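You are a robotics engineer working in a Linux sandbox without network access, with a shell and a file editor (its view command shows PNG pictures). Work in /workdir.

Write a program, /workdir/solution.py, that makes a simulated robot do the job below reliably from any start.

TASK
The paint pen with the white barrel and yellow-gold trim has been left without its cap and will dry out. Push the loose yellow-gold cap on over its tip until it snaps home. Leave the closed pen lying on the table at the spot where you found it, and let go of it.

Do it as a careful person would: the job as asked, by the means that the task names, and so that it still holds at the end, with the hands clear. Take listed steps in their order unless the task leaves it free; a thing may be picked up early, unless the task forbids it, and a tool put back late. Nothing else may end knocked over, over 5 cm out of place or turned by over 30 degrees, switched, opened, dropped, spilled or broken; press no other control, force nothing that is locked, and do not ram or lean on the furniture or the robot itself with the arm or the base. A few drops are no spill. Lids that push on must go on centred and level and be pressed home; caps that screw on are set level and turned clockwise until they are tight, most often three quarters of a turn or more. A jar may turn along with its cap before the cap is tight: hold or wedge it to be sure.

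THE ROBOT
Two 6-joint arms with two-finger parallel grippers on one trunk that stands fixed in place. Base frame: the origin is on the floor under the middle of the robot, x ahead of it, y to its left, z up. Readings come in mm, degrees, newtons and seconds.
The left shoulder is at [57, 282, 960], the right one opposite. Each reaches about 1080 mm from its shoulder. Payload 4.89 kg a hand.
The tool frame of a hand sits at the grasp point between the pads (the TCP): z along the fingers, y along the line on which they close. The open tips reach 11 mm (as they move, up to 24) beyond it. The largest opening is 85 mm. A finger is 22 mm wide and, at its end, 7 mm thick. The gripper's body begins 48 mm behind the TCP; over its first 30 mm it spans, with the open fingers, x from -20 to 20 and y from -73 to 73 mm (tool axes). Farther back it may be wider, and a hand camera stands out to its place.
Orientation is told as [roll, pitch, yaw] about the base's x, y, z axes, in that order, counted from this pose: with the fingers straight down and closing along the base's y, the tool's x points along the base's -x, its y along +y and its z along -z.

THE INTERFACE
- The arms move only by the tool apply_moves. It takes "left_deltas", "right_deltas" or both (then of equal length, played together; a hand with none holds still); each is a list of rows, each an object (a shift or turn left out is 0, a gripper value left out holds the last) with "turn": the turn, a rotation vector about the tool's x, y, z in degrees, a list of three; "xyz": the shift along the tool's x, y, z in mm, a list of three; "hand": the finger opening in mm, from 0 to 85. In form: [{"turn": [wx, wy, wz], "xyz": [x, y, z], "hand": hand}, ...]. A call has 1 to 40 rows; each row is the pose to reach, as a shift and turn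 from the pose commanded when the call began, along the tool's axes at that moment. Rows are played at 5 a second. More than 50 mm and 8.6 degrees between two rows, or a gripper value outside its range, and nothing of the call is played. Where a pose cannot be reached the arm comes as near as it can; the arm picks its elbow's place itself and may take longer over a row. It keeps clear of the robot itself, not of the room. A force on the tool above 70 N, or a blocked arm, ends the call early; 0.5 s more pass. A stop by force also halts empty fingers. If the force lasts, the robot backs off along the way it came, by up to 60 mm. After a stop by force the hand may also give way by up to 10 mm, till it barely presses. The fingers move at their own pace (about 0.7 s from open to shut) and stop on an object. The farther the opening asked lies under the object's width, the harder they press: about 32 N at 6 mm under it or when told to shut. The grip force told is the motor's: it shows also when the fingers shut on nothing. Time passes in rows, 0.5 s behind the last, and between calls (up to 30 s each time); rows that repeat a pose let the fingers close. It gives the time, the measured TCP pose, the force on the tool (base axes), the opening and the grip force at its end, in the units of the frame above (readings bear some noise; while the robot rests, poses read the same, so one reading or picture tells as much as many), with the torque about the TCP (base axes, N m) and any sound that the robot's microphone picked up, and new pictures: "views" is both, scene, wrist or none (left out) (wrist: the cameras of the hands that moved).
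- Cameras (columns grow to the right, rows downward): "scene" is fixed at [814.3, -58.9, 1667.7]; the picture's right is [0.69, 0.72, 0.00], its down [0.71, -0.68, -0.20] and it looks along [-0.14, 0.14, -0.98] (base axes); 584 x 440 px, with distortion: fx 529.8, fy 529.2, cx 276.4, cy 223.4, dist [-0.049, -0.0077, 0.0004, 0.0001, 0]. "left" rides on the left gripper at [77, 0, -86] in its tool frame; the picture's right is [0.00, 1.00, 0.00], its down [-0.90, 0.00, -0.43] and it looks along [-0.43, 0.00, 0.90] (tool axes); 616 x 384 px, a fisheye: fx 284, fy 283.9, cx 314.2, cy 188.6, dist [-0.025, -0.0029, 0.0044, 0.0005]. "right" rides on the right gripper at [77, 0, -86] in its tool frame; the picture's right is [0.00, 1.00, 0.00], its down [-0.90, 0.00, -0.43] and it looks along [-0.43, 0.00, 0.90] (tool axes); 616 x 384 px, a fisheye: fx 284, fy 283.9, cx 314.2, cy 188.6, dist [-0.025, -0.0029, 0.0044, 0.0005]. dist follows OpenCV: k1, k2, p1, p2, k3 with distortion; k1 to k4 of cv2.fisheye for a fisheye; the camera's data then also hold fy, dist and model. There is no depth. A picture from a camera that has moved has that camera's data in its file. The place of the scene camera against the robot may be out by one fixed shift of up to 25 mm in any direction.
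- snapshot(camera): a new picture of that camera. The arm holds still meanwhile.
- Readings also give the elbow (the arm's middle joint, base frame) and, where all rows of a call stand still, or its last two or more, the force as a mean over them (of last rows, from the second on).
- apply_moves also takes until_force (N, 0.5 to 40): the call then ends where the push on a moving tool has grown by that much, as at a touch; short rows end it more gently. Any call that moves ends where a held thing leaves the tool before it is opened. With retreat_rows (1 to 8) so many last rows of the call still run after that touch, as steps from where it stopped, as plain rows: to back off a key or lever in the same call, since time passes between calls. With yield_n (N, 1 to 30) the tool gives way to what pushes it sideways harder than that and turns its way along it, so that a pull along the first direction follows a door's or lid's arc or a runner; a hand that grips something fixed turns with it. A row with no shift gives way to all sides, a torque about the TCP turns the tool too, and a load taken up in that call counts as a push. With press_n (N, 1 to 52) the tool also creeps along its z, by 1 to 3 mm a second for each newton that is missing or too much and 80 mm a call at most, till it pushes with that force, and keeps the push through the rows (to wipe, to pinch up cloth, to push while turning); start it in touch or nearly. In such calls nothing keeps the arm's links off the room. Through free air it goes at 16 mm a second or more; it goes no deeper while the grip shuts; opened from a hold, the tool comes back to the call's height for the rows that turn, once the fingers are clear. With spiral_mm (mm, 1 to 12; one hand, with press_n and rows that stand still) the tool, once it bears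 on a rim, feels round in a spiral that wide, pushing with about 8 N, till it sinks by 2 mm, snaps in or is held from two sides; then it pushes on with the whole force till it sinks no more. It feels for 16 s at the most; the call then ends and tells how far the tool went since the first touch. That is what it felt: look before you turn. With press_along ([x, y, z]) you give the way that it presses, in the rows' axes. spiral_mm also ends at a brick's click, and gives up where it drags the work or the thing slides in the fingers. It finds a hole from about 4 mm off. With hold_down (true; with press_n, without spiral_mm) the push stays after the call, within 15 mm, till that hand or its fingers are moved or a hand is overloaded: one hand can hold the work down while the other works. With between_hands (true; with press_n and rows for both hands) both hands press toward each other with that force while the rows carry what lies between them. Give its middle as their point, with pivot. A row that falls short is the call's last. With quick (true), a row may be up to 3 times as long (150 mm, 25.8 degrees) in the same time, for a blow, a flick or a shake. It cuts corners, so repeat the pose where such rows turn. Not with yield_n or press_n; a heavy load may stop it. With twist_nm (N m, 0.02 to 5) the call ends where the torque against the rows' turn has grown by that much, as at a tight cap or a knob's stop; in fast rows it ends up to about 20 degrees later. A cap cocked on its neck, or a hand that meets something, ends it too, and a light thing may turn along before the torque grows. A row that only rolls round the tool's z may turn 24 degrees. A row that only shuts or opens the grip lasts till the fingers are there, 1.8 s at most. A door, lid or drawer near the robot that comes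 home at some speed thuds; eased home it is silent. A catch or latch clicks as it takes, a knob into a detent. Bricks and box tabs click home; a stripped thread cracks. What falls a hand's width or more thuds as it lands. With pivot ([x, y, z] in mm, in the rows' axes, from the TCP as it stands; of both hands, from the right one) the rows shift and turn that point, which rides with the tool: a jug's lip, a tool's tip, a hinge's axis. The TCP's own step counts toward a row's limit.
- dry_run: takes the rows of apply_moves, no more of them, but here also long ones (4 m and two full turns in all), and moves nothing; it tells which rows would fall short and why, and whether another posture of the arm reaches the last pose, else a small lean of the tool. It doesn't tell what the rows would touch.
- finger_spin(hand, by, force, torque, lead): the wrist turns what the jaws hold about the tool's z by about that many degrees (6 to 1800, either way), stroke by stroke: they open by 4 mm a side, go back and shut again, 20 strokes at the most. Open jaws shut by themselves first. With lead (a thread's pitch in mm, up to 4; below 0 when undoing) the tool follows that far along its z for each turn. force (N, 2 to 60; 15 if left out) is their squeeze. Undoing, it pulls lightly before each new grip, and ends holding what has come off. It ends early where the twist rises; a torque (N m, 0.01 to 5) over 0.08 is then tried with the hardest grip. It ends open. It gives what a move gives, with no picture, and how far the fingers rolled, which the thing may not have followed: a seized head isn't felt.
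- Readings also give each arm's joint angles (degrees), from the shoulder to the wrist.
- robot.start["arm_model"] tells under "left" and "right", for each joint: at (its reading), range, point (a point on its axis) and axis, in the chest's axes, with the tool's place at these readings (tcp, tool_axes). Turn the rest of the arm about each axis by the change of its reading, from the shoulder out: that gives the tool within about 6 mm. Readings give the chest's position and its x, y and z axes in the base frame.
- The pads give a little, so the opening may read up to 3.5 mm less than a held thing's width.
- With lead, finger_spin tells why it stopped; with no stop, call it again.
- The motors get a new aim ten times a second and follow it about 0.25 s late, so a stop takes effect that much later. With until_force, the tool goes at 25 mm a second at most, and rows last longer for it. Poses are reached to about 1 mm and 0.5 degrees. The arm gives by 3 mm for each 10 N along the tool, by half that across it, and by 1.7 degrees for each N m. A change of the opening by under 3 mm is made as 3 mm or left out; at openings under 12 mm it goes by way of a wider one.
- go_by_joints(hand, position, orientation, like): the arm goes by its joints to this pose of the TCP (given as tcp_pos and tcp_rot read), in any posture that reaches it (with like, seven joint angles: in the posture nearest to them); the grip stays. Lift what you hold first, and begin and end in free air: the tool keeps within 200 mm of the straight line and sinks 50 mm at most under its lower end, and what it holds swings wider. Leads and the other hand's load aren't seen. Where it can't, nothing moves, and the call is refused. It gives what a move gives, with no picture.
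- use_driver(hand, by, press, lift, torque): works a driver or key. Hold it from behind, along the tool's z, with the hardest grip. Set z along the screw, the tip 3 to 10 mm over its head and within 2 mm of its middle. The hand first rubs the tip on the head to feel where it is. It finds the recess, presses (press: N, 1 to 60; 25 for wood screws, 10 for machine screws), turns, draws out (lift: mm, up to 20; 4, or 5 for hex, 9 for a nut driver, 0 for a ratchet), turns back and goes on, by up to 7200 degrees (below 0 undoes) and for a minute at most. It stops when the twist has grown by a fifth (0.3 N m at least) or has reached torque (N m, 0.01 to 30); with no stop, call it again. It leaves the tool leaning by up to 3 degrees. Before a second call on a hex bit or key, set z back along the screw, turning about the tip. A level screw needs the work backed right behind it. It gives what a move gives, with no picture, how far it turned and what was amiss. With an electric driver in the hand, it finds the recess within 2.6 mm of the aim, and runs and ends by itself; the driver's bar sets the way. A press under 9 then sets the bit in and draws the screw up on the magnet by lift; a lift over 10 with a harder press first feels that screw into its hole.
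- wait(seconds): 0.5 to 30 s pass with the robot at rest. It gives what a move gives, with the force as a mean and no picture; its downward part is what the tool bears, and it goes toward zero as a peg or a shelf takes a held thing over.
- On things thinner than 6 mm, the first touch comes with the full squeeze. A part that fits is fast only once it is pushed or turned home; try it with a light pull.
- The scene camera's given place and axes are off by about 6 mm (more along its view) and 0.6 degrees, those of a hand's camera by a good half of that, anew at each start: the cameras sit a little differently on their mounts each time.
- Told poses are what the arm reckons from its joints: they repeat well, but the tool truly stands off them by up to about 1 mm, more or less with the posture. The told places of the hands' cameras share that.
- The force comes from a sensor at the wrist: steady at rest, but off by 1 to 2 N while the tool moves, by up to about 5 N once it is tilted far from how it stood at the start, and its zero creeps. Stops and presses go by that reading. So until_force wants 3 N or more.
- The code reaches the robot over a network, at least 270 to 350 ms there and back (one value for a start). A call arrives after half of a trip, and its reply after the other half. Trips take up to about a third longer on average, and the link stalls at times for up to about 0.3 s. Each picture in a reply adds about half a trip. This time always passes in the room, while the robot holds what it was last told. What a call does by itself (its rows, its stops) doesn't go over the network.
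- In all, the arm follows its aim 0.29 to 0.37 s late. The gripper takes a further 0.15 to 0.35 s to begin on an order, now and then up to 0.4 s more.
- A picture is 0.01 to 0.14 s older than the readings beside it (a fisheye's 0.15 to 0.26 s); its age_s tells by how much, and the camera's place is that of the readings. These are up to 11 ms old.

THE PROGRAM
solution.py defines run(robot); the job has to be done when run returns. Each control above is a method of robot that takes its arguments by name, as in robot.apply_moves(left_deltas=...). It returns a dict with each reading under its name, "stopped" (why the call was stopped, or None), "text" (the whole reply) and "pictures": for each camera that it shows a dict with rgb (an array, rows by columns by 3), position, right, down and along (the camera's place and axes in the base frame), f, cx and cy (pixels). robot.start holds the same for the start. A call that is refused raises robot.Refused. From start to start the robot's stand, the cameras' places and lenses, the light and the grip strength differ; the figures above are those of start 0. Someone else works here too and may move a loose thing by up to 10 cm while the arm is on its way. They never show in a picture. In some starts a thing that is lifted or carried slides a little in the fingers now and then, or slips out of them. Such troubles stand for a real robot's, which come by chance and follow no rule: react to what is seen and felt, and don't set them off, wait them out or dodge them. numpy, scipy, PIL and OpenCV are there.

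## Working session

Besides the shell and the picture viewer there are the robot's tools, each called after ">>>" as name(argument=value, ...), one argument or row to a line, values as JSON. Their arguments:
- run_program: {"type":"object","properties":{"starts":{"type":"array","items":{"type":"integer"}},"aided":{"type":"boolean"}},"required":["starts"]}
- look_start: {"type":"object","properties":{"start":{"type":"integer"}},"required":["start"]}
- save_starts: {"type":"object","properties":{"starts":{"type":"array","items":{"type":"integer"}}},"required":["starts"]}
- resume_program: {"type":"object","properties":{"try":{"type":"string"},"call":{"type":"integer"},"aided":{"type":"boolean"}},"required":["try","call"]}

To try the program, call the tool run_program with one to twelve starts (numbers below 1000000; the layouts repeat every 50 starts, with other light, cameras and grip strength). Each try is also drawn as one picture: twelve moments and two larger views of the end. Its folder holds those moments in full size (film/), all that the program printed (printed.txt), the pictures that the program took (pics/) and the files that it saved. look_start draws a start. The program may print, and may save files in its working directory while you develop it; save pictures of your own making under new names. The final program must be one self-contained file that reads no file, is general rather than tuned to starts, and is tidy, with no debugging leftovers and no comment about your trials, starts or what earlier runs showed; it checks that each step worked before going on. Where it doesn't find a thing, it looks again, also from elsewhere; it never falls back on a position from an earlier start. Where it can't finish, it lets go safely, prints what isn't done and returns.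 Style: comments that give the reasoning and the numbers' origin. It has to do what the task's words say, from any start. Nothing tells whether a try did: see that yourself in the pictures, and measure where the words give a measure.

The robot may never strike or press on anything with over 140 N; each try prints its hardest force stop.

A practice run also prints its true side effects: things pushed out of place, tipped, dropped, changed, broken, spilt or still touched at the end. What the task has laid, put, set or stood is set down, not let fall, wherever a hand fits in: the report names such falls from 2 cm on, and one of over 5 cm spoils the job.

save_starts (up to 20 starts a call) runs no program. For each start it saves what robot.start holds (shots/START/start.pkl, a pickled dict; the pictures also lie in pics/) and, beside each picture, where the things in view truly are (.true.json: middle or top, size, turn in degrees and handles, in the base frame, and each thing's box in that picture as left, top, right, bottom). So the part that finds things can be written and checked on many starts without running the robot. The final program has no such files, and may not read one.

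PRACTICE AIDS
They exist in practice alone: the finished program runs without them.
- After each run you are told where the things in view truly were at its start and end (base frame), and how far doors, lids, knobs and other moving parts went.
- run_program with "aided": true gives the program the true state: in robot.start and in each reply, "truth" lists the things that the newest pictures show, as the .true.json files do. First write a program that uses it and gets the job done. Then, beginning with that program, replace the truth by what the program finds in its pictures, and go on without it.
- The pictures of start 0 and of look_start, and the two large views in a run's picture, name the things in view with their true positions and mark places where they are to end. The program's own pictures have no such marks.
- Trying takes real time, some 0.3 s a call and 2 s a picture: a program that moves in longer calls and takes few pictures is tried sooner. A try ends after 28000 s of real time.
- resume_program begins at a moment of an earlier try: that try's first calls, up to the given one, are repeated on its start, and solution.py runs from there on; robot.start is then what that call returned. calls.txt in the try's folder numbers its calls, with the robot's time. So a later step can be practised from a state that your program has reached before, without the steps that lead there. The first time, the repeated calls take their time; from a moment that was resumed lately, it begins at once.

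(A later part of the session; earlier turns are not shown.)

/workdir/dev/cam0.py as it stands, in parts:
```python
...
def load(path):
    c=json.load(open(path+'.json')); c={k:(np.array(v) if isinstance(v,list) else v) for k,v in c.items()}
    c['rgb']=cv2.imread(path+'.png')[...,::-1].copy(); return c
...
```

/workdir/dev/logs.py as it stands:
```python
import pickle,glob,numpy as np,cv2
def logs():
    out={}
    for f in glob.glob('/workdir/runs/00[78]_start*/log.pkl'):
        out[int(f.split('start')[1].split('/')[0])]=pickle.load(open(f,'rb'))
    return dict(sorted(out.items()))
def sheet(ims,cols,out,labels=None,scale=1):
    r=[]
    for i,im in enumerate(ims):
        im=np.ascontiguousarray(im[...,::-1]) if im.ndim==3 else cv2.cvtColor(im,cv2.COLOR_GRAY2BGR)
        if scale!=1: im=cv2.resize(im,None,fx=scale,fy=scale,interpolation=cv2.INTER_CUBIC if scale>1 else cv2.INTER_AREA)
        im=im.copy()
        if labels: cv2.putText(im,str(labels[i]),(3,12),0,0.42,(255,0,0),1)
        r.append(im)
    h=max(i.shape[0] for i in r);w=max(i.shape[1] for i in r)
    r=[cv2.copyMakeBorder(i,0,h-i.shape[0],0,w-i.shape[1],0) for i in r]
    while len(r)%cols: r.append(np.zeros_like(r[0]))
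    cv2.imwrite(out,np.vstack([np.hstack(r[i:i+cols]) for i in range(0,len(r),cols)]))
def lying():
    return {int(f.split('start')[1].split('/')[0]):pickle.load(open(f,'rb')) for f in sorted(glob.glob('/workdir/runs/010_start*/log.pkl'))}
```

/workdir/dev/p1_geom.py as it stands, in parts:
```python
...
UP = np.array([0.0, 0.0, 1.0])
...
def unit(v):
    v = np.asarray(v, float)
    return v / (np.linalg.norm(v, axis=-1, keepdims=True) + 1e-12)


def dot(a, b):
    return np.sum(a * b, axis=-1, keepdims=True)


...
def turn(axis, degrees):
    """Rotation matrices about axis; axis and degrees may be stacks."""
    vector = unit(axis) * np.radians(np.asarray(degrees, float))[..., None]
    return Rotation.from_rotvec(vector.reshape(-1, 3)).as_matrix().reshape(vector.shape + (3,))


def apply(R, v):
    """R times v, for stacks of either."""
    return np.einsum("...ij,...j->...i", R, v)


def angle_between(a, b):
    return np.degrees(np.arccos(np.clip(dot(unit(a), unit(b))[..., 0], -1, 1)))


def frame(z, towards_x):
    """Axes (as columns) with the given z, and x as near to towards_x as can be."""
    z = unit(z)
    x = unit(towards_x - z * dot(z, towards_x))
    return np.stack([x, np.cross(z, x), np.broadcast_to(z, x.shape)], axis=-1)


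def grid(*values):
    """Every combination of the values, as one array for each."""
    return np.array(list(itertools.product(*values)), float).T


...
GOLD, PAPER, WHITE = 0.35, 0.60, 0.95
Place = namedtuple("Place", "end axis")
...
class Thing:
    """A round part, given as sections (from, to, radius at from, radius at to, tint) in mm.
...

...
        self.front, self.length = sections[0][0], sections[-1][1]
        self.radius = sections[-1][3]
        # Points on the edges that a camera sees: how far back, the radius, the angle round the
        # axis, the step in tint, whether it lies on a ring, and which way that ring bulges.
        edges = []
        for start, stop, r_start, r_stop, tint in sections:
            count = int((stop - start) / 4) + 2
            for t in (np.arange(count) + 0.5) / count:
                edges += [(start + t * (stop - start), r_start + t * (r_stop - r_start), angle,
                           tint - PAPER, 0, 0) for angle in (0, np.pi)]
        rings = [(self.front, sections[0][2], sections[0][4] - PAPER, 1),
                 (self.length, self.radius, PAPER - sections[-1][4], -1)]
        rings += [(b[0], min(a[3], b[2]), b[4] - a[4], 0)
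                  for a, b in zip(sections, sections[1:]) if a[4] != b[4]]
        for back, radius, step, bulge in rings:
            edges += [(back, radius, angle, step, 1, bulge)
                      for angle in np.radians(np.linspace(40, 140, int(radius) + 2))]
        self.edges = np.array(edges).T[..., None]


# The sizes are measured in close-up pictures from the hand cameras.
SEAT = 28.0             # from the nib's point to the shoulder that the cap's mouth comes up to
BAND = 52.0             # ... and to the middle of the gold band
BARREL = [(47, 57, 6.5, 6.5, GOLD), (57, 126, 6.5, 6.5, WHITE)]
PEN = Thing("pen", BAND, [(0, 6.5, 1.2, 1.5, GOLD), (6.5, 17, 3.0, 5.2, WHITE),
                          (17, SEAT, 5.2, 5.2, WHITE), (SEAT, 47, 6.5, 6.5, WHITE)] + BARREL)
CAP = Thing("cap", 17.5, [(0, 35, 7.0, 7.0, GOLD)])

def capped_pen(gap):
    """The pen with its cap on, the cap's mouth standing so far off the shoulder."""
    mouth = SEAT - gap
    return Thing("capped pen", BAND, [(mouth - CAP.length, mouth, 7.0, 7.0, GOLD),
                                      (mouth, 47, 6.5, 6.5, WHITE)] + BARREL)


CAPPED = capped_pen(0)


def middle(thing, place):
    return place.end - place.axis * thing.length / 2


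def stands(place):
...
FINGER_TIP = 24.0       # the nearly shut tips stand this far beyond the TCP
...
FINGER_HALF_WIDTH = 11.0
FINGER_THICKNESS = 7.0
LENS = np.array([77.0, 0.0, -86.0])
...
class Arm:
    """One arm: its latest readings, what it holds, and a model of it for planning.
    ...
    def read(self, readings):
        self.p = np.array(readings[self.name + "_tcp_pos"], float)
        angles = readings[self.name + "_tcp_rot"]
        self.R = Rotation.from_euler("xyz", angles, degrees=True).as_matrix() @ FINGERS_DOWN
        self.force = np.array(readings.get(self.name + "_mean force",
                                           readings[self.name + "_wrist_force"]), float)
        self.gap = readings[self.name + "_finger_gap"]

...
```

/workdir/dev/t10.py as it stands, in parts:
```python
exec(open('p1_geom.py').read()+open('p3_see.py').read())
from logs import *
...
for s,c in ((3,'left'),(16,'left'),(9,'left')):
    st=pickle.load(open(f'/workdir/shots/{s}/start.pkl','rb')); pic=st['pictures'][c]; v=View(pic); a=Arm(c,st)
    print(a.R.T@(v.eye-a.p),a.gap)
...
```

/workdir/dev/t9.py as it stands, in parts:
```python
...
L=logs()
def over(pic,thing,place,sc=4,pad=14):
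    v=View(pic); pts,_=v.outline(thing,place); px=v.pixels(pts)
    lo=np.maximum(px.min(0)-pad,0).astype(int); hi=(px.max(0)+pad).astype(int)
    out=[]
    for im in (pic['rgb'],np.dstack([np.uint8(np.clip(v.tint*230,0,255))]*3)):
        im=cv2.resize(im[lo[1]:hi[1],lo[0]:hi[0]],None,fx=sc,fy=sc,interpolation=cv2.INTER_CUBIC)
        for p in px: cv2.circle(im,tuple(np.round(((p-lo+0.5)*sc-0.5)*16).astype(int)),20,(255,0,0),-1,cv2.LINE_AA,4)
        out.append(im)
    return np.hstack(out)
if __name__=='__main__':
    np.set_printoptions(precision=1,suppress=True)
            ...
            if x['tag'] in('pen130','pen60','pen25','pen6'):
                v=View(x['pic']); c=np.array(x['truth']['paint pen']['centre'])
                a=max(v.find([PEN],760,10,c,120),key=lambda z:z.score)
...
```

View /tmp/a.png

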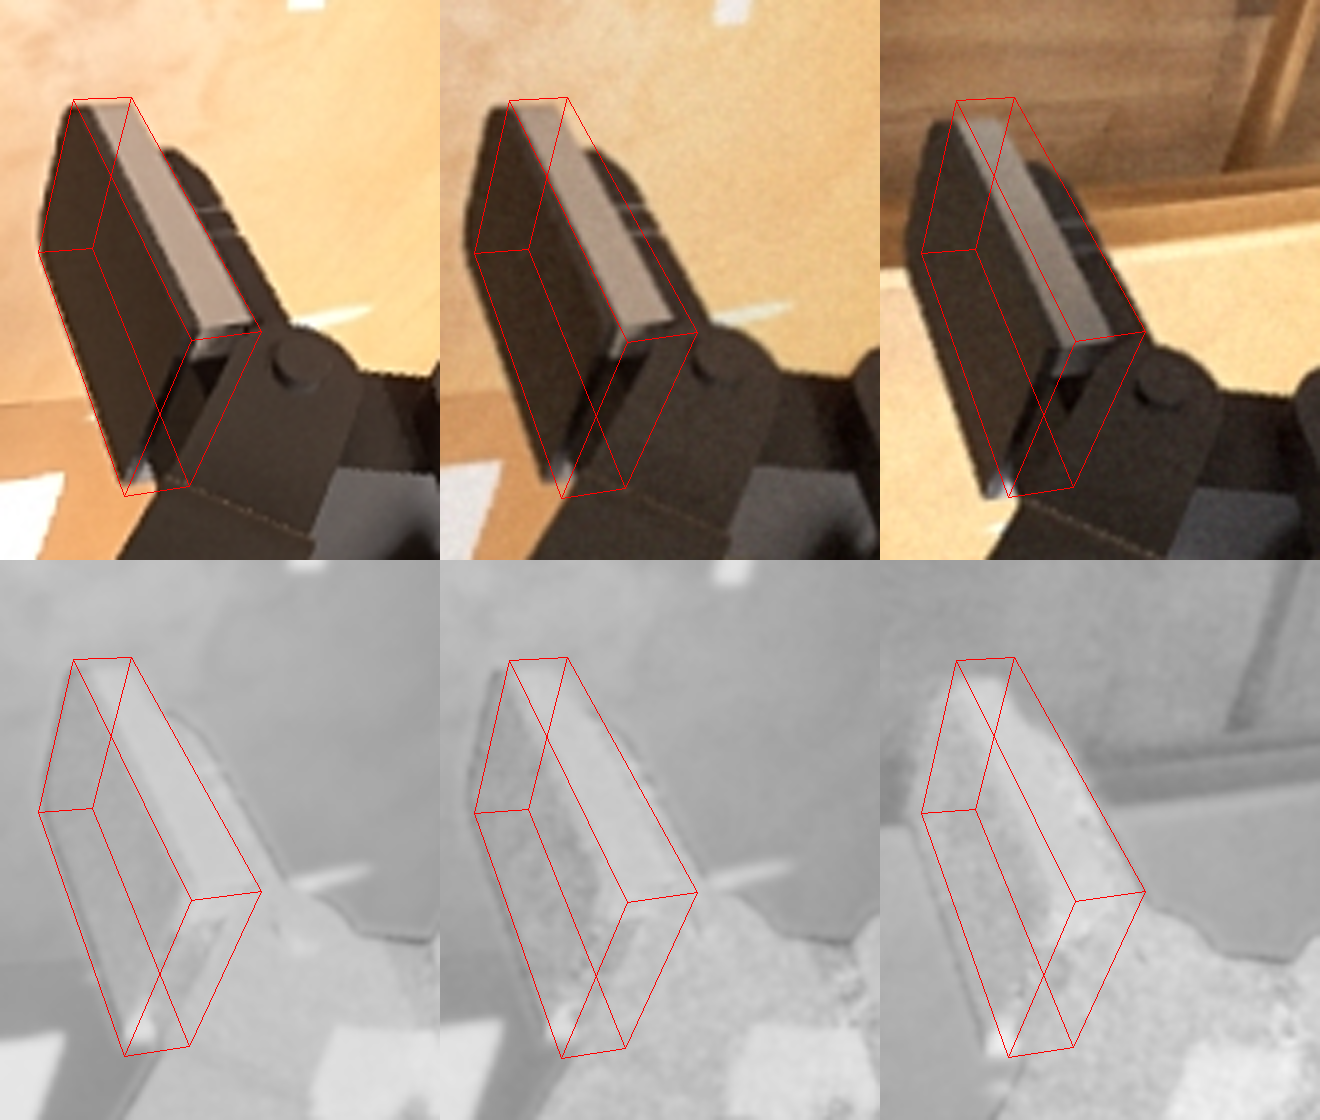

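```bash
cd /workdir/dev; cat > p3_see.py <<'EOF'
# ---------------------------------------------------------------- seeing

Sighting = namedtuple("Sighting", "thing place score")


def best_match(match, freedoms, finest):
    """The parameters q, each of spread 1, at which match(q, reach) peaks (cross-entropy method).

    Edges are first felt for from 4.5 mm away, in the end from finest, which is about a pixel.
    """
    random = np.random.default_rng(0)
    mean, spread = np.zeros(freedoms), np.eye(freedoms)
    for stage, reach in enumerate(np.maximum(4.5 * 0.75 ** np.arange(12), finest)):
        q = random.multivariate_normal(mean, spread, 100 if stage else 500)
        best = q[np.argsort(0.002 * np.sum(q * q, axis=1) - match(q, reach))[:16]]
        spread = 0.2 * spread + 0.8 * (best - mean).T @ (best - mean) / len(best)
        mean = best.mean(axis=0)
    return mean


class View:
    """One picture and the camera that took it; shift corrects the camera's told place."""

    def __init__(self, picture, shift=0.0):
        self.eye = np.array(picture["position"], float) + shift
        self.axes = np.array([picture["right"], picture["down"], picture["along"]], float)
        self.focal = np.array([picture["f"], picture.get("fy", picture["f"])], float)
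        self.centre = np.array([picture["cx"], picture["cy"]], float)
        self.dist = np.array(picture.get("dist", np.zeros(5)), float)
        self.fisheye = picture.get("model") == "fisheye"
        # The 8 calms the grain in dark places.
        rgb = cv2.GaussianBlur(np.asarray(picture["rgb"], np.float32), (0, 0), 0.8) + 8
        self.brightness = rgb.mean(axis=2)
        self.tint = rgb[..., 2] / rgb[..., 1]

    def pixels(self, points):
        x, y, z = np.moveaxis((points - self.eye) @ self.axes.T, -1, 0)
        k = self.dist
        if self.fisheye:
            r = np.hypot(x, y) + 1e-9
            off_axis = np.arctan2(r, z)
            scale = off_axis * np.polyval([k[3], k[2], k[1], k[0], 1], off_axis ** 2) / r
        else:       # the tangential terms are under half a pixel and are left out
            scale = np.polyval([k[4], k[1], k[0], 1], (x * x + y * y) / z ** 2) / z
        return np.stack([x * scale, y * scale], axis=-1) * self.focal + self.centre

    def ray(self, pixel):
        undistort = cv2.fisheye.undistortPoints if self.fisheye else cv2.undistortPoints
        bent = (pixel - self.centre) / self.focal
        x, y = undistort(bent[None, None], np.eye(3), self.dist)[0, 0]
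        return unit(np.array([x, y, 1.0]) @ self.axes)

    def sample(self, image, points):
        u, v = np.moveaxis(self.pixels(points), -1, 0)
        return ndimage.map_coordinates(image, [v, u], order=1, mode="nearest")

    def mount_error(self, arm):
        """How far this hand camera truly stands off its told place, in the tool frame.

        The dark faces of the wide open finger pads, 22 by 37 mm, are at known places. Each is
        bounded by something brighter at its tip and along both sides.
        """
        points, across = [], []
        for side, t in itertools.product((-1, 1), np.linspace(0, 1, 8)):
            y = side * arm.gap / 2
            for point, along, outward in (((18 * t - 9, y, OPEN_TIP), X, Z),
                                          ((-FINGER_HALF_WIDTH, y, 8 - 30 * t), Z, -X),
                                          ((FINGER_HALF_WIDTH, y + side, 8 - 30 * t), Z, X)):
                normal = unit(np.cross(along, point - LENS))
                points.append(point)
                across.append(normal * np.sign(normal @ outward))

        def match(q, reach):
            inner, outer = (self.sample(self.brightness, arm.p + (
                points - 4 * q[:, None] + way * np.array(across)) @ arm.R.T)
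                for way in (-reach / 2, reach / 2))
            return np.tanh(np.log(outer / inner)).mean(axis=-1)

        q = best_match(match, 3, 1.2)
        return 4 * q, match(q[None], 2)[0]

    def outline(self, thing, place):
        """The thing's edge points as seen from here, and the directions across those edges."""
        back, radius, angle, _, on_ring, bulge = thing.edges
        axis = place.axis[..., None, :]
        centre = place.end[..., None, :] - back * axis
        sight = unit(centre - self.eye)
        side = unit(np.cross(sight, axis))
        ahead = np.cross(side, sight)
        # A ring shows as half an ellipse: at an end the outer half, elsewhere the near one.
        squash = dot(sight, axis)
        squash = np.where(bulge == 0, squash, bulge * np.abs(squash))
        points = centre + radius * (np.cos(angle) * side + squash * np.sin(angle) * ahead)
        across = np.where(on_ring, squash, 1) * np.cos(angle) * side + np.sin(angle) * ahead
        return points, unit(across)

    def edge_match(self, thing, place, reach):
        """For each edge point, up to 1 where the tint steps as it should within +-reach mm."""
        points, across = self.outline(thing, place)
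        step = (self.sample(self.tint, points - reach * across)
                - self.sample(self.tint, points + reach * across))
        return np.tanh(1.2 * step / thing.edges[3, :, 0])

    def refine(self, thing, place, shifts, pivot_axis, degrees):
        """The best matching place near the given one.

        The rows of shifts (mm), and the degrees about pivot_axis, are the spreads to search.
        """
        pivot = place.end - place.axis * thing.gold
        pixel = np.linalg.norm(pivot - self.eye) / self.focal[0]

        def placed(q):
            R = turn(pivot_axis, q[..., -1] * degrees)
            return Place(pivot + q[..., :-1] @ shifts + apply(R, place.end - pivot),
                         apply(R, place.axis))

        def match(q, reach):
            return self.edge_match(thing, placed(q), reach).mean(axis=-1)

        q = best_match(match, len(shifts) + 1, 1.2 * pixel)
        return Sighting(thing, placed(q), match(q, 2.4 * pixel))

    def gold_spots(self):
        """Directions of the blobs that are less blue than what lies round them."""
        # From afar the band blurs into the white on both sides and is no bluer than the paper, so
        # small gaps in white count too.
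        depth = np.maximum(
            cv2.medianBlur(np.uint8(np.clip(self.tint, 0, 1) * 255), 61) / 255 - self.tint,
            cv2.morphologyEx(self.tint, cv2.MORPH_BLACKHAT, np.ones((9, 9))) / 2)
        labels, count = ndimage.label((depth > 0.08) & (self.brightness > 45))
        index = np.arange(1, count + 1)
        mass = ndimage.sum(depth, labels, index)
        index = index[np.argsort(-mass)[:min(60, np.sum(mass > 0.4))]]
        return [self.ray(np.array([u, v])) for v, u in ndimage.center_of_mass(depth, labels, index)]

    def lies_on_paper(self, thing, place):
        """Whether the tint is even all round it. That tells the cap from other gold patches."""
        points, across = self.outline(thing, place)
        around = self.sample(self.tint, points + 9 * across)
        return np.mean(np.abs(around - np.median(around)) < 0.07), np.median(around)

    def find(self, things, table, doubt=0.0, near=None, within=np.inf):
        """The best sighting of one of the things on the table, or None.

        Each gold blob is tried as the cap or as the pen's band, turned every way. With doubt (mm),
        the table's height is sought too: it shows in how large the thing looks.
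        """
        guesses = []
        for ray, thing in itertools.product(self.gold_spots(), things):
            if ray[2] > -0.2:
                continue
            heading, lift = grid(range(0, 360, 5), (-doubt, 0, doubt) if doubt > 10 else [0])
            axis = apply(turn(UP, heading), X)
            height = table + lift + thing.radius
            if thing is CAP:        # it may also stand, mouth down
                axis = np.vstack([axis, -UP])
                height = np.append(height, table + CAP.gold)
            blob = self.eye + ray * ((height - self.eye[2]) / ray[2])[:, None]
            if near is not None and np.linalg.norm(blob[0] - near) > within + doubt:
                continue
            end = blob + axis * thing.gold
            score = self.edge_match(thing, Place(end, axis), 3.5).mean(axis=-1)
            for k in {np.argmax(score), len(score) - 1} if thing is CAP else [np.argmax(score)]:
                guesses.append(Sighting(thing, Place(end[k], axis[k]), score[k]))
        sightings = []
        for thing, place, _ in sorted(guesses, key=lambda guess: -guess.score)[:4]:
            sight = unit(middle(thing, place) - self.eye)
            shifts = np.array([3 * X, 3 * Y, sight / sight[2] * doubt / 2])
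            sightings.append(self.refine(thing, place, shifts, UP, 4))
        return sightings
EOF
python - <<'EOF'
s=open('p1_geom.py').read()
s=s.replace('''    def __init__(self, name, sections):
        self.name, self.sections = name, sections
''','''    def __init__(self, name, gold, sections):
        self.name, self.gold = name, gold       # how far back the gold patch is that marks it
''').replace('Thing("pen", [(0, 6.5','Thing("pen", BAND, [(0, 6.5').replace('''                    (17, SEAT''','''                          (17, SEAT''').replace('Thing("cap", [','Thing("cap", 17.5, [').replace('Thing("capped pen", [','Thing("capped pen", BAND, [').replace('''                                (mouth, 47''','''                                      (mouth, 47''')
s=s.replace("FINGER_HALF_WIDTH = 11.0","OPEN_TIP = 11.0         # ... and the wide open ones this far\nFINGER_HALF_WIDTH = 11.0")
open('p1_geom.py','w').write(s)
EOF
cat > t11.py <<'EOF'
exec(open('p1_geom.py').read()+open('p3_see.py').read())
from logs import *
L=logs(); np.set_printoptions(precision=1,suppress=True)
def mount(s,c):
    st=pickle.load(open(f'/workdir/shots/{s}/start.pkl','rb')); return View(st['pictures'][c]).mount_error(Arm(c,st))
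if __name__=='__main__':
  E=[];C=[]
  for s in L:
    (ml,sl),(mr,sr)=mount(s,'left'),mount(s,'right')
    print(s,ml,round(sl,2),mr,round(sr,2),end=' | ')
    for x in L[s]:
        if x['tag'] in('pen130','pen25'):
            v=View(x['pic'],x['L'][1]@ml); c=np.array(x['truth']['paint pen']['centre']); c[2]=766.5
            a=max(v.find([PEN],760,10,c,120),key=lambda z:z.score)
            print(middle(PEN,a.place)-c,end=' ')
            if a.score>0.6: E.append(x['L'][1].T@(middle(PEN,a.place)-c))
        if x['tag'] in('cap130','cap25'):
            v=View(x['pic'],x['R'][1]@mr); c=np.array(x['truth']['pen cap']['centre']); c[2]=777.5
            a=max(v.find([CAP],760,0,c,120),key=lambda z:z.score)
            print((middle(CAP,a.place)-c)[:2],round(a.score,2),end=' '); C.append(middle(CAP,a.place)-c)
    print()
  print(np.mean(E,0),np.std(E,0),np.mean(C,0),np.std(C,0))
EOF
python t11.py
```

```text
1 [ 1.  -1.3  0.8] 0.77 [ 1.4  1.6 -1.8] 0.66 | [ 1.6 -1.9] 0.76 [ 0.6 -0.8] 0.62 [ 0.6  1.  -0.2] [ 0.6  0.2 -1.5] 
2 [ 2.2 -0.7 -5.7] 0.72 [-0.2 -0.3 -1.9] 0.6 | [-0.5 -0.1] 0.75 [ 0.1 -0.2] 0.63 [0.2 0.5 0. ] [ 1.  -0.7 -1.3] 
3 [-1.2  0.6 -0.1] 0.75 [-1.9  2.6  3.3] 0.66 | [-0.8  1. ] 0.75 [-0.1  0.6] 0.65 [ 0.7  0.1 -0.6] [ 0.4 -1.1 -1.9] 
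4 [-0.6 -1.   2.2] 0.77 [-0.3  0.7 -1.6] 0.61 | [-1.4 -1. ] 0.77 [-1.4  0. ] 0.62 [ 0.4 -1.7  0.4] [ 0.5 -1.4 -0.7] 
5 [-3.1  2.2  7.9] 0.75 [-0.3 -2.2 -0.7] 0.69 | [-3.3  0.5] 0.75 [-2.9  1. ] 0.57 [0.4 0.3 0.3] [ 0.7 -0.6 -1.6] 
6 [-0.3 -4.5  2.5] 0.7 [-5.6  1.9  8.2] 0.69 | [-1.7 -0.1] 0.76 [-1.5  0. ] 0.62 [-0.4  0.8 -0.3] [-12.7   7.2  -1.6] 
7 [-2.7  2.1  3.6] 0.64 [-3.8  0.8  5.3] 0.68 | [-0.7 -0.3] 0.77 [-0.1  0.1] 0.63 [-1.  -0.4 -0.1] [ 0.2 -0.8 -1.6] 
8 [0.6 0.7 4.8] 0.74 [ 1.9  2.6 -2.9] 0.66 | [-1.9 -0.9] 0.78 [-2.1  0. ] 0.66 [ 0.5 -0.8  2.4] [ 0.8 -0.   0.1] 
9 [0.4 2.4 0.1] 0.66 [ 4.1 -0.2 -8.6] 0.66 | [-0.4 -1. ] 0.74 [-1.1 -0.3] 0.58 [-0.   2.1 -0.1] [ 0.8  0.7 -1.2] 
10 [ 2.9 -0.4 -0.6] 0.73 [-1.8 -1.9 -2.1] 0.69 | [-3.2 -1.4] 0.76 [-3.6 -1.1] 0.6 [-0.1 -0.3  1.6] [ 0.3 -0.6 -0.7] 
11 [ 7.4  1.8 -1.6] 0.72 [-1.1  1.5  7.1] 0.57 | [-1.3  0.7] 0.74 [-2.1  1.1] 0.59 [-0.5 -0.6  0.1] [-5.5 20.1 -1.7] 
12 [ 0.4 -2.1 -2.8] 0.66 [0.5 0.1 1.2] 0.68 | [-0.4  0. ] 0.75 [-0.3  0.5] 0.6 [ 2.   0.5 -0.5] [ 1.6 -1.1 -2.2] 
13 [1.7 2.2 0.6] 0.74 [-1.5  4.8  5.2] 0.69 | [ 1.2 -1.5] 0.76 [-0.3 -0.6] 0.63 [-0.8 -1.6 -0.3] [-0.4  0.2 -0.6] 
14 [-0.3 -0.   5.1] 0.71 [0.4 2.5 0.8] 0.67 | [0.1 0.3] 0.75 [ 0.5 -0.1] 0.63 [-0.5 -0.3 -0.6] [-0.2 -0.3 -0.7] 
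15 [-1.4 -0.1 -3.4] 0.77 [-3.7  1.1  7.6] 0.66 | [-2.9 -0.4] 0.77 [-2.1 -0.3] 0.65 [0.2 0.1 0.3] [ 0.6 -0.4 -1.3] 
16 [-1.   1.7 -0.9] 0.74 [-0.7  1.7  0.2] 0.63 | [-1.  -0.4] 0.78 [-1.3 -0.3] 0.64 [-0.7  0.2 -0. ] [-0.6 -0.3 -1.5] 
[-0.2  0.2  0.5] [0.8 0.6 1. ] [-1.1 -0.2  0. ] [1.3 0.7 0. ]
```

```bash
cd /workdir/dev; python - <<'EOF'
s=open('p3_see.py').read()
a=s.index('    def lies_on_paper'); b=s.index('    def find(')
s=s[:a]+'''    def stands_alone(self, place):
        """Whether plain paper lies round a supposed cap, as it doesn't round the pen's band."""
        centre = middle(CAP, place)
        outward = apply(frame(centre - self.eye, Y), apply(turn(Z, np.arange(0, 360, 10)), X))
        ring = (centre + outward * (CAP.radius + 6)
                + np.tanh(30 * dot(outward, place.axis)) * place.axis * CAP.length / 2)
        tint, light = self.sample(self.tint, ring), self.sample(self.brightness, ring)
        tint = tint[light > 0.45 * np.median(light)]        # the dark fingers may be near
        return np.mean(np.abs(tint - np.median(tint)) < 0.08), np.median(tint)

    def hollowness(self, place):
        """How unevenly lit the cap's end is, from side to side. Only the mouth has a glint."""
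        side = unit(np.cross(place.end - self.eye, place.axis))
        line = place.end + np.linspace(-4.5, 4.5, 19)[:, None] * side
        light = np.log(self.sample(self.brightness, line))
        slope = np.polyval(np.polyfit(range(19), light, 1), range(19))
        return np.std(light - slope)

'''+s[b:]
s+='''

def triangulate(views, thing, place):
    """The place of a held thing, from two views and a guess; and the poorer view's match.

    Each view tells the plane through the camera and the thing's axis, and the ray to its end.
    """
    for mm, degrees in ((5, 7), (1.5, 2)):
        fits = [view.refine(thing, place, mm * np.eye(3),
                            np.cross(np.cross(place.end - view.eye, place.axis), place.axis),
                            degrees) for view in views]
        rays = [unit(fit.place.end - view.eye) for fit, view in zip(fits, views)]
        axis = unit(np.cross(*[np.cross(ray, fit.place.axis) for ray, fit in zip(rays, fits)]))
        off_ray = [np.eye(3) - np.outer(ray, ray) for ray in rays]
        end = np.linalg.solve(sum(off_ray), sum(M @ view.eye for M, view in zip(off_ray, views)))
        place = Place(end, axis * np.sign(axis @ place.axis))
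    return place, [fit.score for fit in fits]


'''
open('p3_see.py','w').write(s)
EOF
cat > t12.py <<'EOF'
exec(open('t11.py').read().split("if __name__")[0])
import json
rng=np.random.default_rng(1)
print('--- in hand')
for s in L:
    J=[x for x in L[s] if x['tag']=='join10']
    if not J: continue
    ml,mr=mount(s,'left')[0],mount(s,'right')[0]; x=J[0]
    V=[View(J[0]['pic'],x['L'][1]@ml),View(J[1]['pic'],x['R'][1]@mr)]
    out=[]
    for th,k,n in((PEN,'L','paint pen'),(CAP,'R','pen cap')):
        p,R,g,(e,a)=x[k]; nom=Place(p+R@e,R@a); res=[]
        for i in range(5):
            T=turn(R[:,1],rng.uniform(-10,10)*(i>0)); piv=p+19*R[:,2]
            guess=Place(piv+T@(nom.end-piv)+R@[rng.uniform(-6,6),0,rng.uniform(-3,3)]*(i>0),T@nom.axis)
            pl,sc=triangulate(V,th,guess); res.append((pl,sc))
        pl,sc=res[0]
        print(s,th.name,'err',middle(th,pl)-J[1]['truth'][n]['centre'],'vs nom',R.T@(pl.end-nom.end),round(angle_between(pl.axis,nom.axis),1),np.round(sc,2).tolist(),'spread',np.array([np.linalg.norm(r[0].end-pl.end) for r in res[1:]]),np.array([angle_between(r[0].axis,pl.axis) for r in res[1:]]),[round(float(min(r[1])),2) for r in res[1:]])
print('--- hollow')
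for s,lg in lying().items():
    mr=mount(s,'right')[0]; print(s,end=' ')
    for x in lg:
        if x['tag'].startswith('lying') and x['cam']=='right' and '_' in x['tag']:
            v=View(x['pic'],x['R'][1]@mr); c=np.array(x['truth']['pen cap']['centre'])
            a=max(v.find([CAP],760,0,c,60),key=lambda z:z.score); pl=a.place
            if pl.axis@x['R'][1][:,0]<0: pl=Place(pl.end-35*pl.axis,-pl.axis)
            print(x['tag'][5:],f'{a.score:.2f} {np.linalg.norm(middle(CAP,pl)-c):.1f} h{v.hollowness(pl):.3f} a{v.stands_alone(pl)[0]:.2f}',end='| ')
    print()
EOF
python t12.py
```

```text
--- in hand
1 pen err [ 0.8  0.4 -0.1] vs nom [0.1 1.5 1.3] 1.1 [0.51, 0.4] spread [0. 0. 0. 0.] [0. 0. 0. 0.] [0.4, 0.4, 0.4, 0.4]
1 cap err [  6.2 201.5 105.4] vs nom [ 14.9  -5.2 -19.2] 20.8 [0.24, 0.19] spread [35.2 34.9  0.1 33. ] [13.8  5.2  0.2 13.1] [0.02, 0.14, 0.19, 0.01]
2 pen err [0.9 0.7 0.4] vs nom [-1.   0.5  0.2] 0.4 [0.52, 0.38] spread [0. 0. 0. 0.] [0. 0. 0. 0.] [0.38, 0.38, 0.38, 0.38]
2 cap err [1.2 1.7 0.5] vs nom [-0.6 -1.8  0.2] 0.2 [0.24, 0.7] spread [8.8 0.  0.1 2.9] [3.8 0.  0.  2.8] [0.26, 0.23, 0.23, 0.15]
3 pen err [ 1.6 -0.4 -1.3] vs nom [-1.   0.5  1.3] 0.2 [0.48, 0.43] spread [0.  0.  0.1 0. ] [0. 0. 0. 0.] [0.43, 0.43, 0.43, 0.43]
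3 cap err [ 0.3  1.2 -0. ] vs nom [-0.9 -0.6  1.3] 1.5 [0.31, 0.74] spread [0. 0. 0. 0.] [0. 0. 0. 0.] [0.31, 0.31, 0.31, 0.31]
4 pen err [ 0.2  0.9 -0.1] vs nom [-1.   0.3  0.2] 0.7 [0.47, 0.44] spread [0. 0. 0. 0.] [0. 0. 0. 0.] [0.44, 0.44, 0.44, 0.44]
4 cap err [0.2 1.5 0.2] vs nom [0.7 0.2 0.4] 0.4 [0.32, 0.76] spread [0.  0.1 0.  0. ] [0.1 0.2 0.  0. ] [0.32, 0.32, 0.32, 0.32]
5 pen err [-0.5  0.9  1.1] vs nom [ 0.1  0.5 -1.1] 0.6 [0.49, 0.39] spread [0.  0.1 0.1 0. ] [0.  0.  0.1 0. ] [0.39, 0.39, 0.39, 0.39]
5 cap err [0.6 1.6 2. ] vs nom [ 2.  -2.1  0.4] 2.4 [0.38, 0.58] spread [0. 0. 0. 0.] [0.1 0.1 0.1 0.1] [0.38, 0.38, 0.38, 0.38]
6 pen err [-104.2  -22.9   59.7] vs nom [  6.5   0.5 -11.1] 7.0 [0.04, 0.05] spread [ 5.7 23.1  5.7  5.6] [ 2.6 16.9  2.6  2.6] [0.04, 0.04, 0.04, 0.04]
6 cap err [ -4.1 -13.1  74.4] vs nom [-5.6 -1.1 -1.4] 3.3 [0.34, 0.25] spread [0.1 3.5 0.1 0. ] [0.2 0.6 0.  0.1] [0.25, 0.18, 0.25, 0.25]
7 pen err [-0.7 -7.1 87.3] vs nom [-0.9  8.5  3.7] 12.4 [0.17, 0.04] spread [28.6 18.6  2.9  1.8] [10.9 25.3 11.1  0.7] [0.1, 0.03, 0.03, 0.04]
7 cap err [-72.5 188.3  20. ] vs nom [10.1 12.6 -4.6] 10.8 [0.17, 0.11] spread [32.3 29.  33.8  2.2] [18.3  8.   7.4  4.9] [0.15, 0.05, 0.18, 0.11]
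8 pen err [-0.4  0.4  1.9] vs nom [-0.2  0.3 -0.6] 0.9 [0.45, 0.44] spread [0. 0. 0. 0.] [0. 0. 0. 0.] [0.43, 0.44, 0.43, 0.44]
8 cap err [ 40.6 114.   91.5] vs nom [  7.3  15.  -25.3] 7.5 [0.38, 0.23] spread [47.9 48.2 29.2 13.4] [ 6.8 22.5 17.3  3.1] [0.21, 0.16, 0.19, 0.09]
9 pen err [0.4 1.4 0. ] vs nom [1.3 0.7 0.2] 0.4 [0.46, 0.43] spread [0. 0. 0. 0.] [0. 0. 0. 0.] [0.43, 0.43, 0.43, 0.43]
9 cap err [-0.6  2.3  0. ] vs nom [ 0.2 -1.1  2. ] 3.7 [0.32, 0.75] spread [0. 0. 0. 0.] [0.1 0.  0.1 0. ] [0.32, 0.32, 0.32, 0.32]
10 pen err [-0.8  0.4  0.6] vs nom [ 0.3  0.2 -0.1] 0.4 [0.5, 0.39] spread [0. 0. 0. 0.] [0. 0. 0. 0.] [0.39, 0.39, 0.39, 0.39]
10 cap err [0.7 0.7 0.7] vs nom [ 2.4 -2.5  0.3] 1.1 [0.31, 0.57] spread [0.3 0.1 0.1 0.1] [0.6 0.1 0.2 0.1] [0.31, 0.31, 0.31, 0.31]
11 pen err [-1.   0.5  0.4] vs nom [ 0.3 -0.2  0.1] 0.2 [0.51, 0.38] spread [0. 0. 0. 0.] [0. 0. 0. 0.] [0.38, 0.38, 0.38, 0.38]
11 cap err [0.3 1.7 1.3] vs nom [ 2.  -0.8 -0.1] 0.3 [0.3, 0.62] spread [0.  0.1 0.1 0. ] [0.1 0.1 0.1 0.1] [0.3, 0.3, 0.3, 0.3]
12 pen err [0.5 0.8 0.3] vs nom [-0.9  0.6 -0.1] 0.6 [0.52, 0.36] spread [0. 0. 0. 0.] [0. 0. 0. 0.] [0.36, 0.36, 0.36, 0.36]
12 cap err [0.5 2.  0.1] vs nom [ 0.3 -1.9  0.3] 0.7 [0.24, 0.55] spread [0.1 0.  0.1 0.2] [0.  0.1 0.  0.7] [0.24, 0.24, 0.24, 0.25]
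14 pen err [-0.4  0.9  1.3] vs nom [-0.3 -1.3 -1. ] 0.8 [0.47, 0.44] spread [0.  0.1 0.  0. ] [0. 0. 0. 0.] [0.44, 0.44, 0.44, 0.44]
14 cap err [-0.4  1.4  2.3] vs nom [-1.  -1.8  0.1] 5.4 [0.31, 0.78] spread [0.  0.  0.1 0. ] [0.1 0.2 0.3 0.1] [0.31, 0.31, 0.31, 0.31]
15 pen err [ 0.1 -0.1  0.2] vs nom [-0.4 -0.2  0.2] 0.2 [0.51, 0.4] spread [0. 0. 0. 0.] [0. 0. 0. 0.] [0.4, 0.4, 0.4, 0.4]
15 cap err [1.2 0.9 1.7] vs nom [ 0.1 -1.4  1. ] 3.0 [0.3, 0.6] spread [0.1 0.1 0.2 0.1] [0.5 0.5 0.4 0.4] [0.3, 0.3, 0.3, 0.3]
16 pen err [0.2 0.8 0.6] vs nom [-0.4 -0.1  0.3] 0.7 [0.5, 0.4] spread [0.  0.  0.1 0. ] [0. 0. 0. 0.] [0.4, 0.4, 0.4, 0.4]
16 cap err [0.2 1.8 0.8] vs nom [-0.  -2.1  1. ] 1.3 [0.28, 0.6] spread [0.4 0.1 0.  0.2] [1.3 0.1 0.  0.8] [0.27, 0.28, 0.28, 0.29]
--- hollow
0 1_110 0.75 1.1 h0.098 a1.00| 1_55 0.68 1.2 h0.144 a1.00| 1_25 0.62 1.6 h0.150 a1.00| -1_110 0.81 1.3 h0.039 a1.00| -1_55 0.80 1.2 h0.014 a1.00| -1_25 0.80 1.2 h0.025 a0.75| 
11 1_110 0.74 2.4 h0.054 a1.00| 1_55 0.70 2.3 h0.106 a1.00| 1_25 0.63 2.5 h0.143 a1.00| -1_110 0.81 2.6 h0.022 a1.00| -1_55 0.80 2.5 h0.008 a1.00| -1_25 0.79 2.4 h0.005 a0.72| 
14 1_110 0.82 1.9 h0.082 a1.00| 1_55 0.81 1.9 h0.130 a1.00| 1_25 0.70 2.7 h0.141 a1.00| -1_110 0.84 2.0 h0.021 a1.00| -1_55 0.84 2.2 h0.006 a1.00| -1_25 0.84 1.9 h0.015 a0.94| 
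15 1_110 0.81 1.2 h0.119 a1.00| 1_55 0.77 1.4 h0.140 a1.00| 1_25 0.68 1.8 h0.143 a1.00| -1_110 0.86 1.3 h0.016 a1.00| -1_55 0.84 1.1 h0.017 a1.00| -1_25 0.84 1.0 h0.007 a0.72| 
4 1_110 0.82 1.5 h0.083 a1.00| 1_55 0.75 1.8 h0.146 a1.00| 1_25 0.66 1.2 h0.176 a1.00| -1_110 0.85 1.1 h0.010 a1.00| -1_55 0.85 1.4 h0.011 a1.00| -1_25 0.82 1.3 h0.009 a0.83| 
9 1_110 0.78 1.5 h0.054 a1.00| 1_55 0.77 1.3 h0.113 a1.00| 1_25 0.75 1.1 h0.087 a1.00| -1_110 0.79 1.1 h0.010 a1.00| -1_55 0.81 1.2 h0.017 a1.00| -1_25 0.83 1.0 h0.007 a0.83| 
```

```bash
cd /workdir/dev; cat > t13.py <<'EOF'
exec(open('t11.py').read().split("if __name__")[0])
exec(open('t9.py').read().split("L=logs()")[1].split("if __name__")[0].replace('v=View(pic);','v=View(pic,sh);').replace('thing,place,sc','sh,thing,place,sc').replace("for im in (pic['rgb'],np.dstack([np.uint8(np.clip(v.tint*230,0,255))]*3)):","for im in (pic['rgb'],):"))
ims=[];lab=[]
for s in (2,3,4,5,9,10,11,12,14,15,16):
    J=[x for x in L[s] if x['tag']=='join10']
    ml,mr=mount(s,'left')[0],mount(s,'right')[0]; x=J[0]; sh=[x['L'][1]@ml,x['R'][1]@mr]
    V=[View(J[i]['pic'],sh[i]) for i in (0,1)]
    p,R,g,(e,a)=x['R']; nom=Place(p+R@e,R@a); pl,sc=triangulate(V,CAP,nom); t=J[1]['truth']['pen cap']
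    f=lambda a:np.array([np.degrees(np.arccos(abs(a[2]))),np.degrees(np.arctan2(a[1],a[0]))%90])
    print(s,'truth',t['tilt'],t['yaw']%90,'fit',f(pl.axis),'nom',f(nom.axis),'tool',100*R.T@(pl.axis-nom.axis))
    if s in(2,9,12,14,15):
        for i in(0,1): ims.append(over(J[i]['pic'],sh[i],CAP,pl,4 ,8)); lab.append(s)
sheet(ims[0::2]+ims[1::2],5,'/tmp/a.png',lab[0::2]*2)
EOF
python t13.py
```

```text
2 truth 74 7.0 fit [75. 15.] nom [75.2 15. ] tool [-0.3  0.2  0.2]
3 truth 75 51.0 fit [73.8 60.6] nom [74.9 59.6] tool [-2.1 -0.5  1.4]
4 truth 75 51.0 fit [75.1 60.1] nom [74.8 59.8] tool [ 0.1 -0.7 -0.1]
5 truth 75 6.0 fit [73.1 16.5] nom [74.8 14.7] tool [-3.4 -1.1  2.3]
9 truth 75 52.0 fit [72.1 62.3] nom [75.1 60.1] tool [-5.4 -0.6  3.5]
10 truth 76 7.0 fit [74.7 15.7] nom [75.2 14.7] tool [-1.3 -1.   0.9]
11 truth 75 7.0 fit [75.2 15. ] nom [74.9 15.1] tool [ 0.5 -0.1 -0.3]
12 truth 75 1.0 fit [75.  14.2] nom [75.  14.9] tool [ 0.7  0.8 -0.5]
14 truth 75 52.0 fit [70.2 62.4] nom [75.1 59.9] tool [-8.   0.7  5.1]
15 truth 75 7.0 fit [71.8 15.4] nom [74.8 15.1] tool [-4.   2.2  2.6]
16 truth 75 7.0 fit [73.8 15. ] nom [75.1 15. ] tool [-1.7  1.2  1.1]
```

View /tmp/a.png

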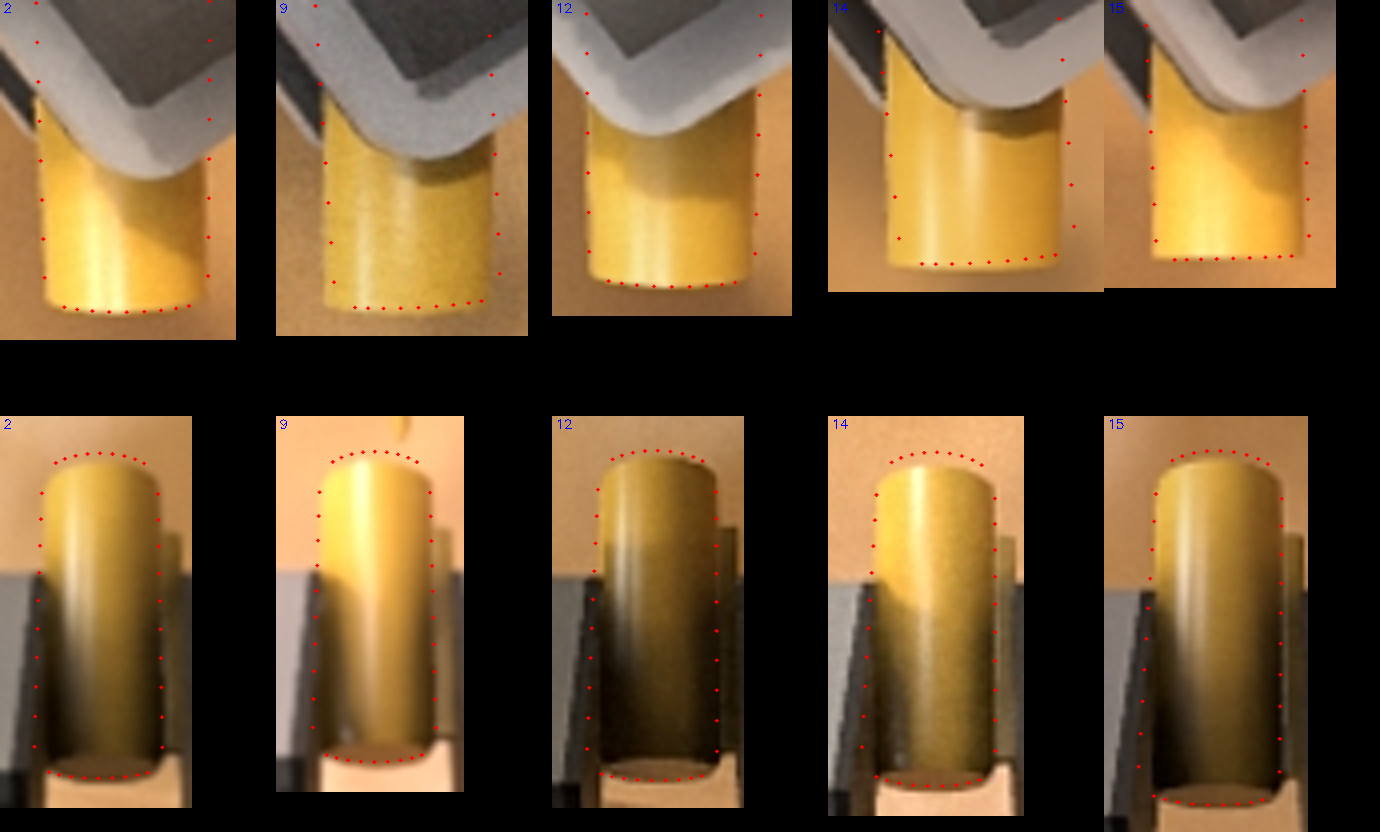

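```bash
cd /workdir/dev; python - <<'EOF'
s=open('p1_geom.py').read()
s=s.replace("count = int((stop - start) / 4) + 2","count = int(25 * (stop - start) / self.length) + 2")
s=s.replace("np.linspace(40, 140, int(radius) + 2)","np.linspace(35, 145, int(2 * radius))")
s=s.replace('''        self.edges = np.array(edges).T[..., None]
''','''        self.edges = np.array([edge for edge in edges if edge[0] <= in_sight]).T[..., None]
''').replace("def __init__(self, name, gold, sections):","def __init__(self, name, gold, sections, in_sight=np.inf):")
s=s.replace('''CAPPED = capped_pen(0)
''','''CAPPED = capped_pen(0)


def front_part(thing, length):
    """The thing as it shows when fingers hide all but so many mm behind its end."""
    return Thing(thing.name, length / 2, thing.sections, in_sight=length)
''')
open('p1_geom.py','w').write(s)
s=open('p3_see.py').read()
a=s.index('def triangulate')
s=s[:a]+'''def triangulate(views, parts, place):
    """The place of a held thing from a guess and two views, each with the part that it shows.

    Each view tells the plane through its camera and the thing's axis, and the ray to the end.
    """
    for mm, degrees in ((5, 7), (1.5, 3)):
        fits = [view.refine(part, place, mm * np.eye(3),
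                            np.cross(np.cross(place.end - view.eye, place.axis), place.axis),
                            degrees) for view, part in zip(views, parts)]
        rays = [unit(fit.place.end - view.eye) for fit, view in zip(fits, views)]
        axis = unit(np.cross(*[np.cross(ray, fit.place.axis) for ray, fit in zip(rays, fits)]))
        off_ray = [np.eye(3) - np.outer(ray, ray) for ray in rays]
        end = np.linalg.solve(sum(off_ray), sum(M @ view.eye for M, view in zip(off_ray, views)))
        place = Place(end, axis * np.sign(axis @ place.axis))
    return place, [fit.score for fit in fits]


'''
open('p3_see.py','w').write(s)
EOF
cat > t14.py <<'EOF'
exec(open('t11.py').read().split("if __name__")[0])
rng=np.random.default_rng(1)
D=[]
for s in (2,3,4,5,9,10,11,12,14,15,16):
    J=[x for x in L[s] if x['tag']=='join10']
    ml,mr=mount(s,'left')[0],mount(s,'right')[0]; x=J[0]; sh=[x['L'][1]@ml,x['R'][1]@mr]
    D.append((s,J,[View(J[i]['pic'],sh[i]) for i in (0,1)]))
for r,l in ((7,35),(6.8,35),(6.6,35),(6.8,34),(6.6,34),(6.4,34)):
    C=Thing('cap',17.5,[(0,l,r,r,GOLD)]); S=[];A=[]
    for s,J,V in D:
        p,R,g,(e,a)=J[0]['R']; nom=Place(p+R@e,R@a); pl,sc=triangulate(V,[front_part(C,11),C],nom)
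        S.append([V[0].edge_match(front_part(C,11),pl,0.4).mean(),V[1].edge_match(C,pl,0.5).mean()]+sc); A.append(angle_between(pl.axis,nom.axis))
    print(r,l,np.mean(S,0)*100,np.array(A))
C=Thing('cap',17.5,[(0,34.5,6.7,6.7,GOLD)])
for s,J,V in D:
    for th,parts,k in((PEN,[front_part(PEN,56)]*2,'L'),(C,[front_part(C,11),C],'R')):
        p,R,g,(e,a)=J[0][k]; nom=Place(p+R@e,R@a); res=[]
        for i in range(7):
            T=turn(R[:,1],rng.uniform(-10,10)*(i>0)); piv=p+19*R[:,2]
            guess=Place(piv+T@(nom.end-piv)+R@[rng.uniform(-6,6),0,rng.uniform(-3,3)]*(i>0),T@nom.axis)
            pl,sc=triangulate(V,parts,guess); res.append((pl,sc))
        pl,sc=res[0]
        print(s,th.name,R.T@(pl.end-nom.end),round(angle_between(pl.axis,nom.axis),1),np.round(sc,2).tolist(),'spread',np.array([np.linalg.norm(r[0].end-pl.end) for r in res[1:]]).max().round(1),np.array([angle_between(r[0].axis,pl.axis) for r in res[1:]]).max().round(1),min(round(float(min(r[1])),2) for r in res[1:]))
EOF
python t14.py
```

```text
Traceback (most recent call last):
  File "/workdir/dev/t14.py", line 11, in <module>
    p,R,g,(e,a)=J[0]['R']; nom=Place(p+R@e,R@a); pl,sc=triangulate(V,[front_part(C,11),C],nom)
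                                                                      ~~~~~~~~~~^^^^^^
  File "<string>", line 135, in front_part
AttributeError: 'Thing' object has no attribute 'sections'
```

```bash
cd /workdir/dev; python - <<'EOF'
s=open('p1_geom.py').read()
s=s.replace('''        self.name, self.gold = name, gold       # how far back the gold patch is that marks it
''','''        self.name, self.sections = name, sections
        self.gold = gold        # how far back the gold patch is that it is found by
''')
open('p1_geom.py','w').write(s)
EOF
python t14.py
```

```text
7 35 [31.6 47.7 59.  68.7] [3.3 3.  3.6 2.7 1.3 2.9 2.6 1.4 2.7 4.1 4.2]
6.8 35 [34.  50.2 60.1 69.8] [3.3 2.3 3.  2.8 1.4 2.7 2.3 1.1 2.  4.2 3.6]
6.6 35 [34.7 49.4 60.  69. ] [3.9 2.3 2.5 2.9 1.  2.8 3.1 0.9 2.1 4.5 4.2]
6.8 34 [31.9 47.3 60.9 69.4] [3.4 2.1 2.6 2.4 1.3 2.  2.3 0.9 1.9 4.1 3.3]
6.6 34 [33.1 47.8 60.8 69.8] [3.2 1.8 1.9 2.5 0.9 2.3 2.5 0.5 1.8 4.1 3.3]
6.4 34 [33.4 47.4 60.7 69.2] [2.6 1.3 1.5 1.9 0.4 1.9 3.  0.9 1.7 2.7 2.4]
2 pen [-1.   0.5  0.3] 0.9 [0.63, 0.47] spread 0.0 0.0 0.47
2 cap [-1.1 -1.7  0.6] 3.1 [0.57, 0.72] spread 0.1 0.2 0.57
3 pen [-1.   0.4  1.4] 0.7 [0.57, 0.6] spread 0.1 0.2 0.58
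3 cap [-0.9 -0.5  1.3] 1.7 [0.64, 0.77] spread 0.0 0.2 0.64
4 pen [-1.   0.2  0.4] 1.3 [0.59, 0.59] spread 0.2 0.1 0.58
4 cap [0.5 0.2 0.6] 1.9 [0.65, 0.79] spread 0.1 0.4 0.65
5 pen [-0.   0.5 -0.7] 1.7 [0.63, 0.5] spread 0.0 0.0 0.5
5 cap [ 1.9 -1.9  0.5] 2.7 [0.67, 0.63] spread 0.1 0.3 0.63
9 pen [1.3 0.6 0.6] 1.5 [0.58, 0.58] spread 0.1 0.1 0.58
9 cap [ 0.5 -1.   1.9] 1.0 [0.66, 0.78] spread 0.0 0.2 0.66
10 pen [ 0.2  0.1 -0. ] 1.1 [0.63, 0.5] spread 0.0 0.0 0.5
10 cap [ 2.3 -2.4  0.4] 1.8 [0.59, 0.62] spread 0.1 0.7 0.59
11 pen [ 0.2 -0.2  0.2] 0.6 [0.63, 0.48] spread 0.0 0.0 0.48
11 cap [ 1.7 -0.7  0. ] 2.3 [0.57, 0.68] spread 0.1 0.3 0.57
12 pen [-0.9  0.7  0.2] 1.3 [0.64, 0.46] spread 0.1 0.0 0.46
12 cap [ 0.2 -1.9  0.5] 0.4 [0.56, 0.56] spread 1.1 0.5 0.51
14 pen [-0.3 -1.3 -0.8] 1.4 [0.58, 0.59] spread 0.5 0.2 0.54
14 cap [-0.6 -2.   0. ] 1.8 [0.61, 0.81] spread 0.1 0.2 0.61
15 pen [-0.5 -0.3  0.4] 0.7 [0.63, 0.52] spread 0.0 0.0 0.52
15 cap [-0.1 -1.4  1.1] 4.1 [0.61, 0.66] spread 0.1 0.8 0.6
16 pen [-0.4 -0.2  0.4] 0.9 [0.62, 0.51] spread 0.1 0.1 0.51
16 cap [-0.3 -2.   1.1] 3.3 [0.55, 0.66] spread 0.9 4.2 0.54
```

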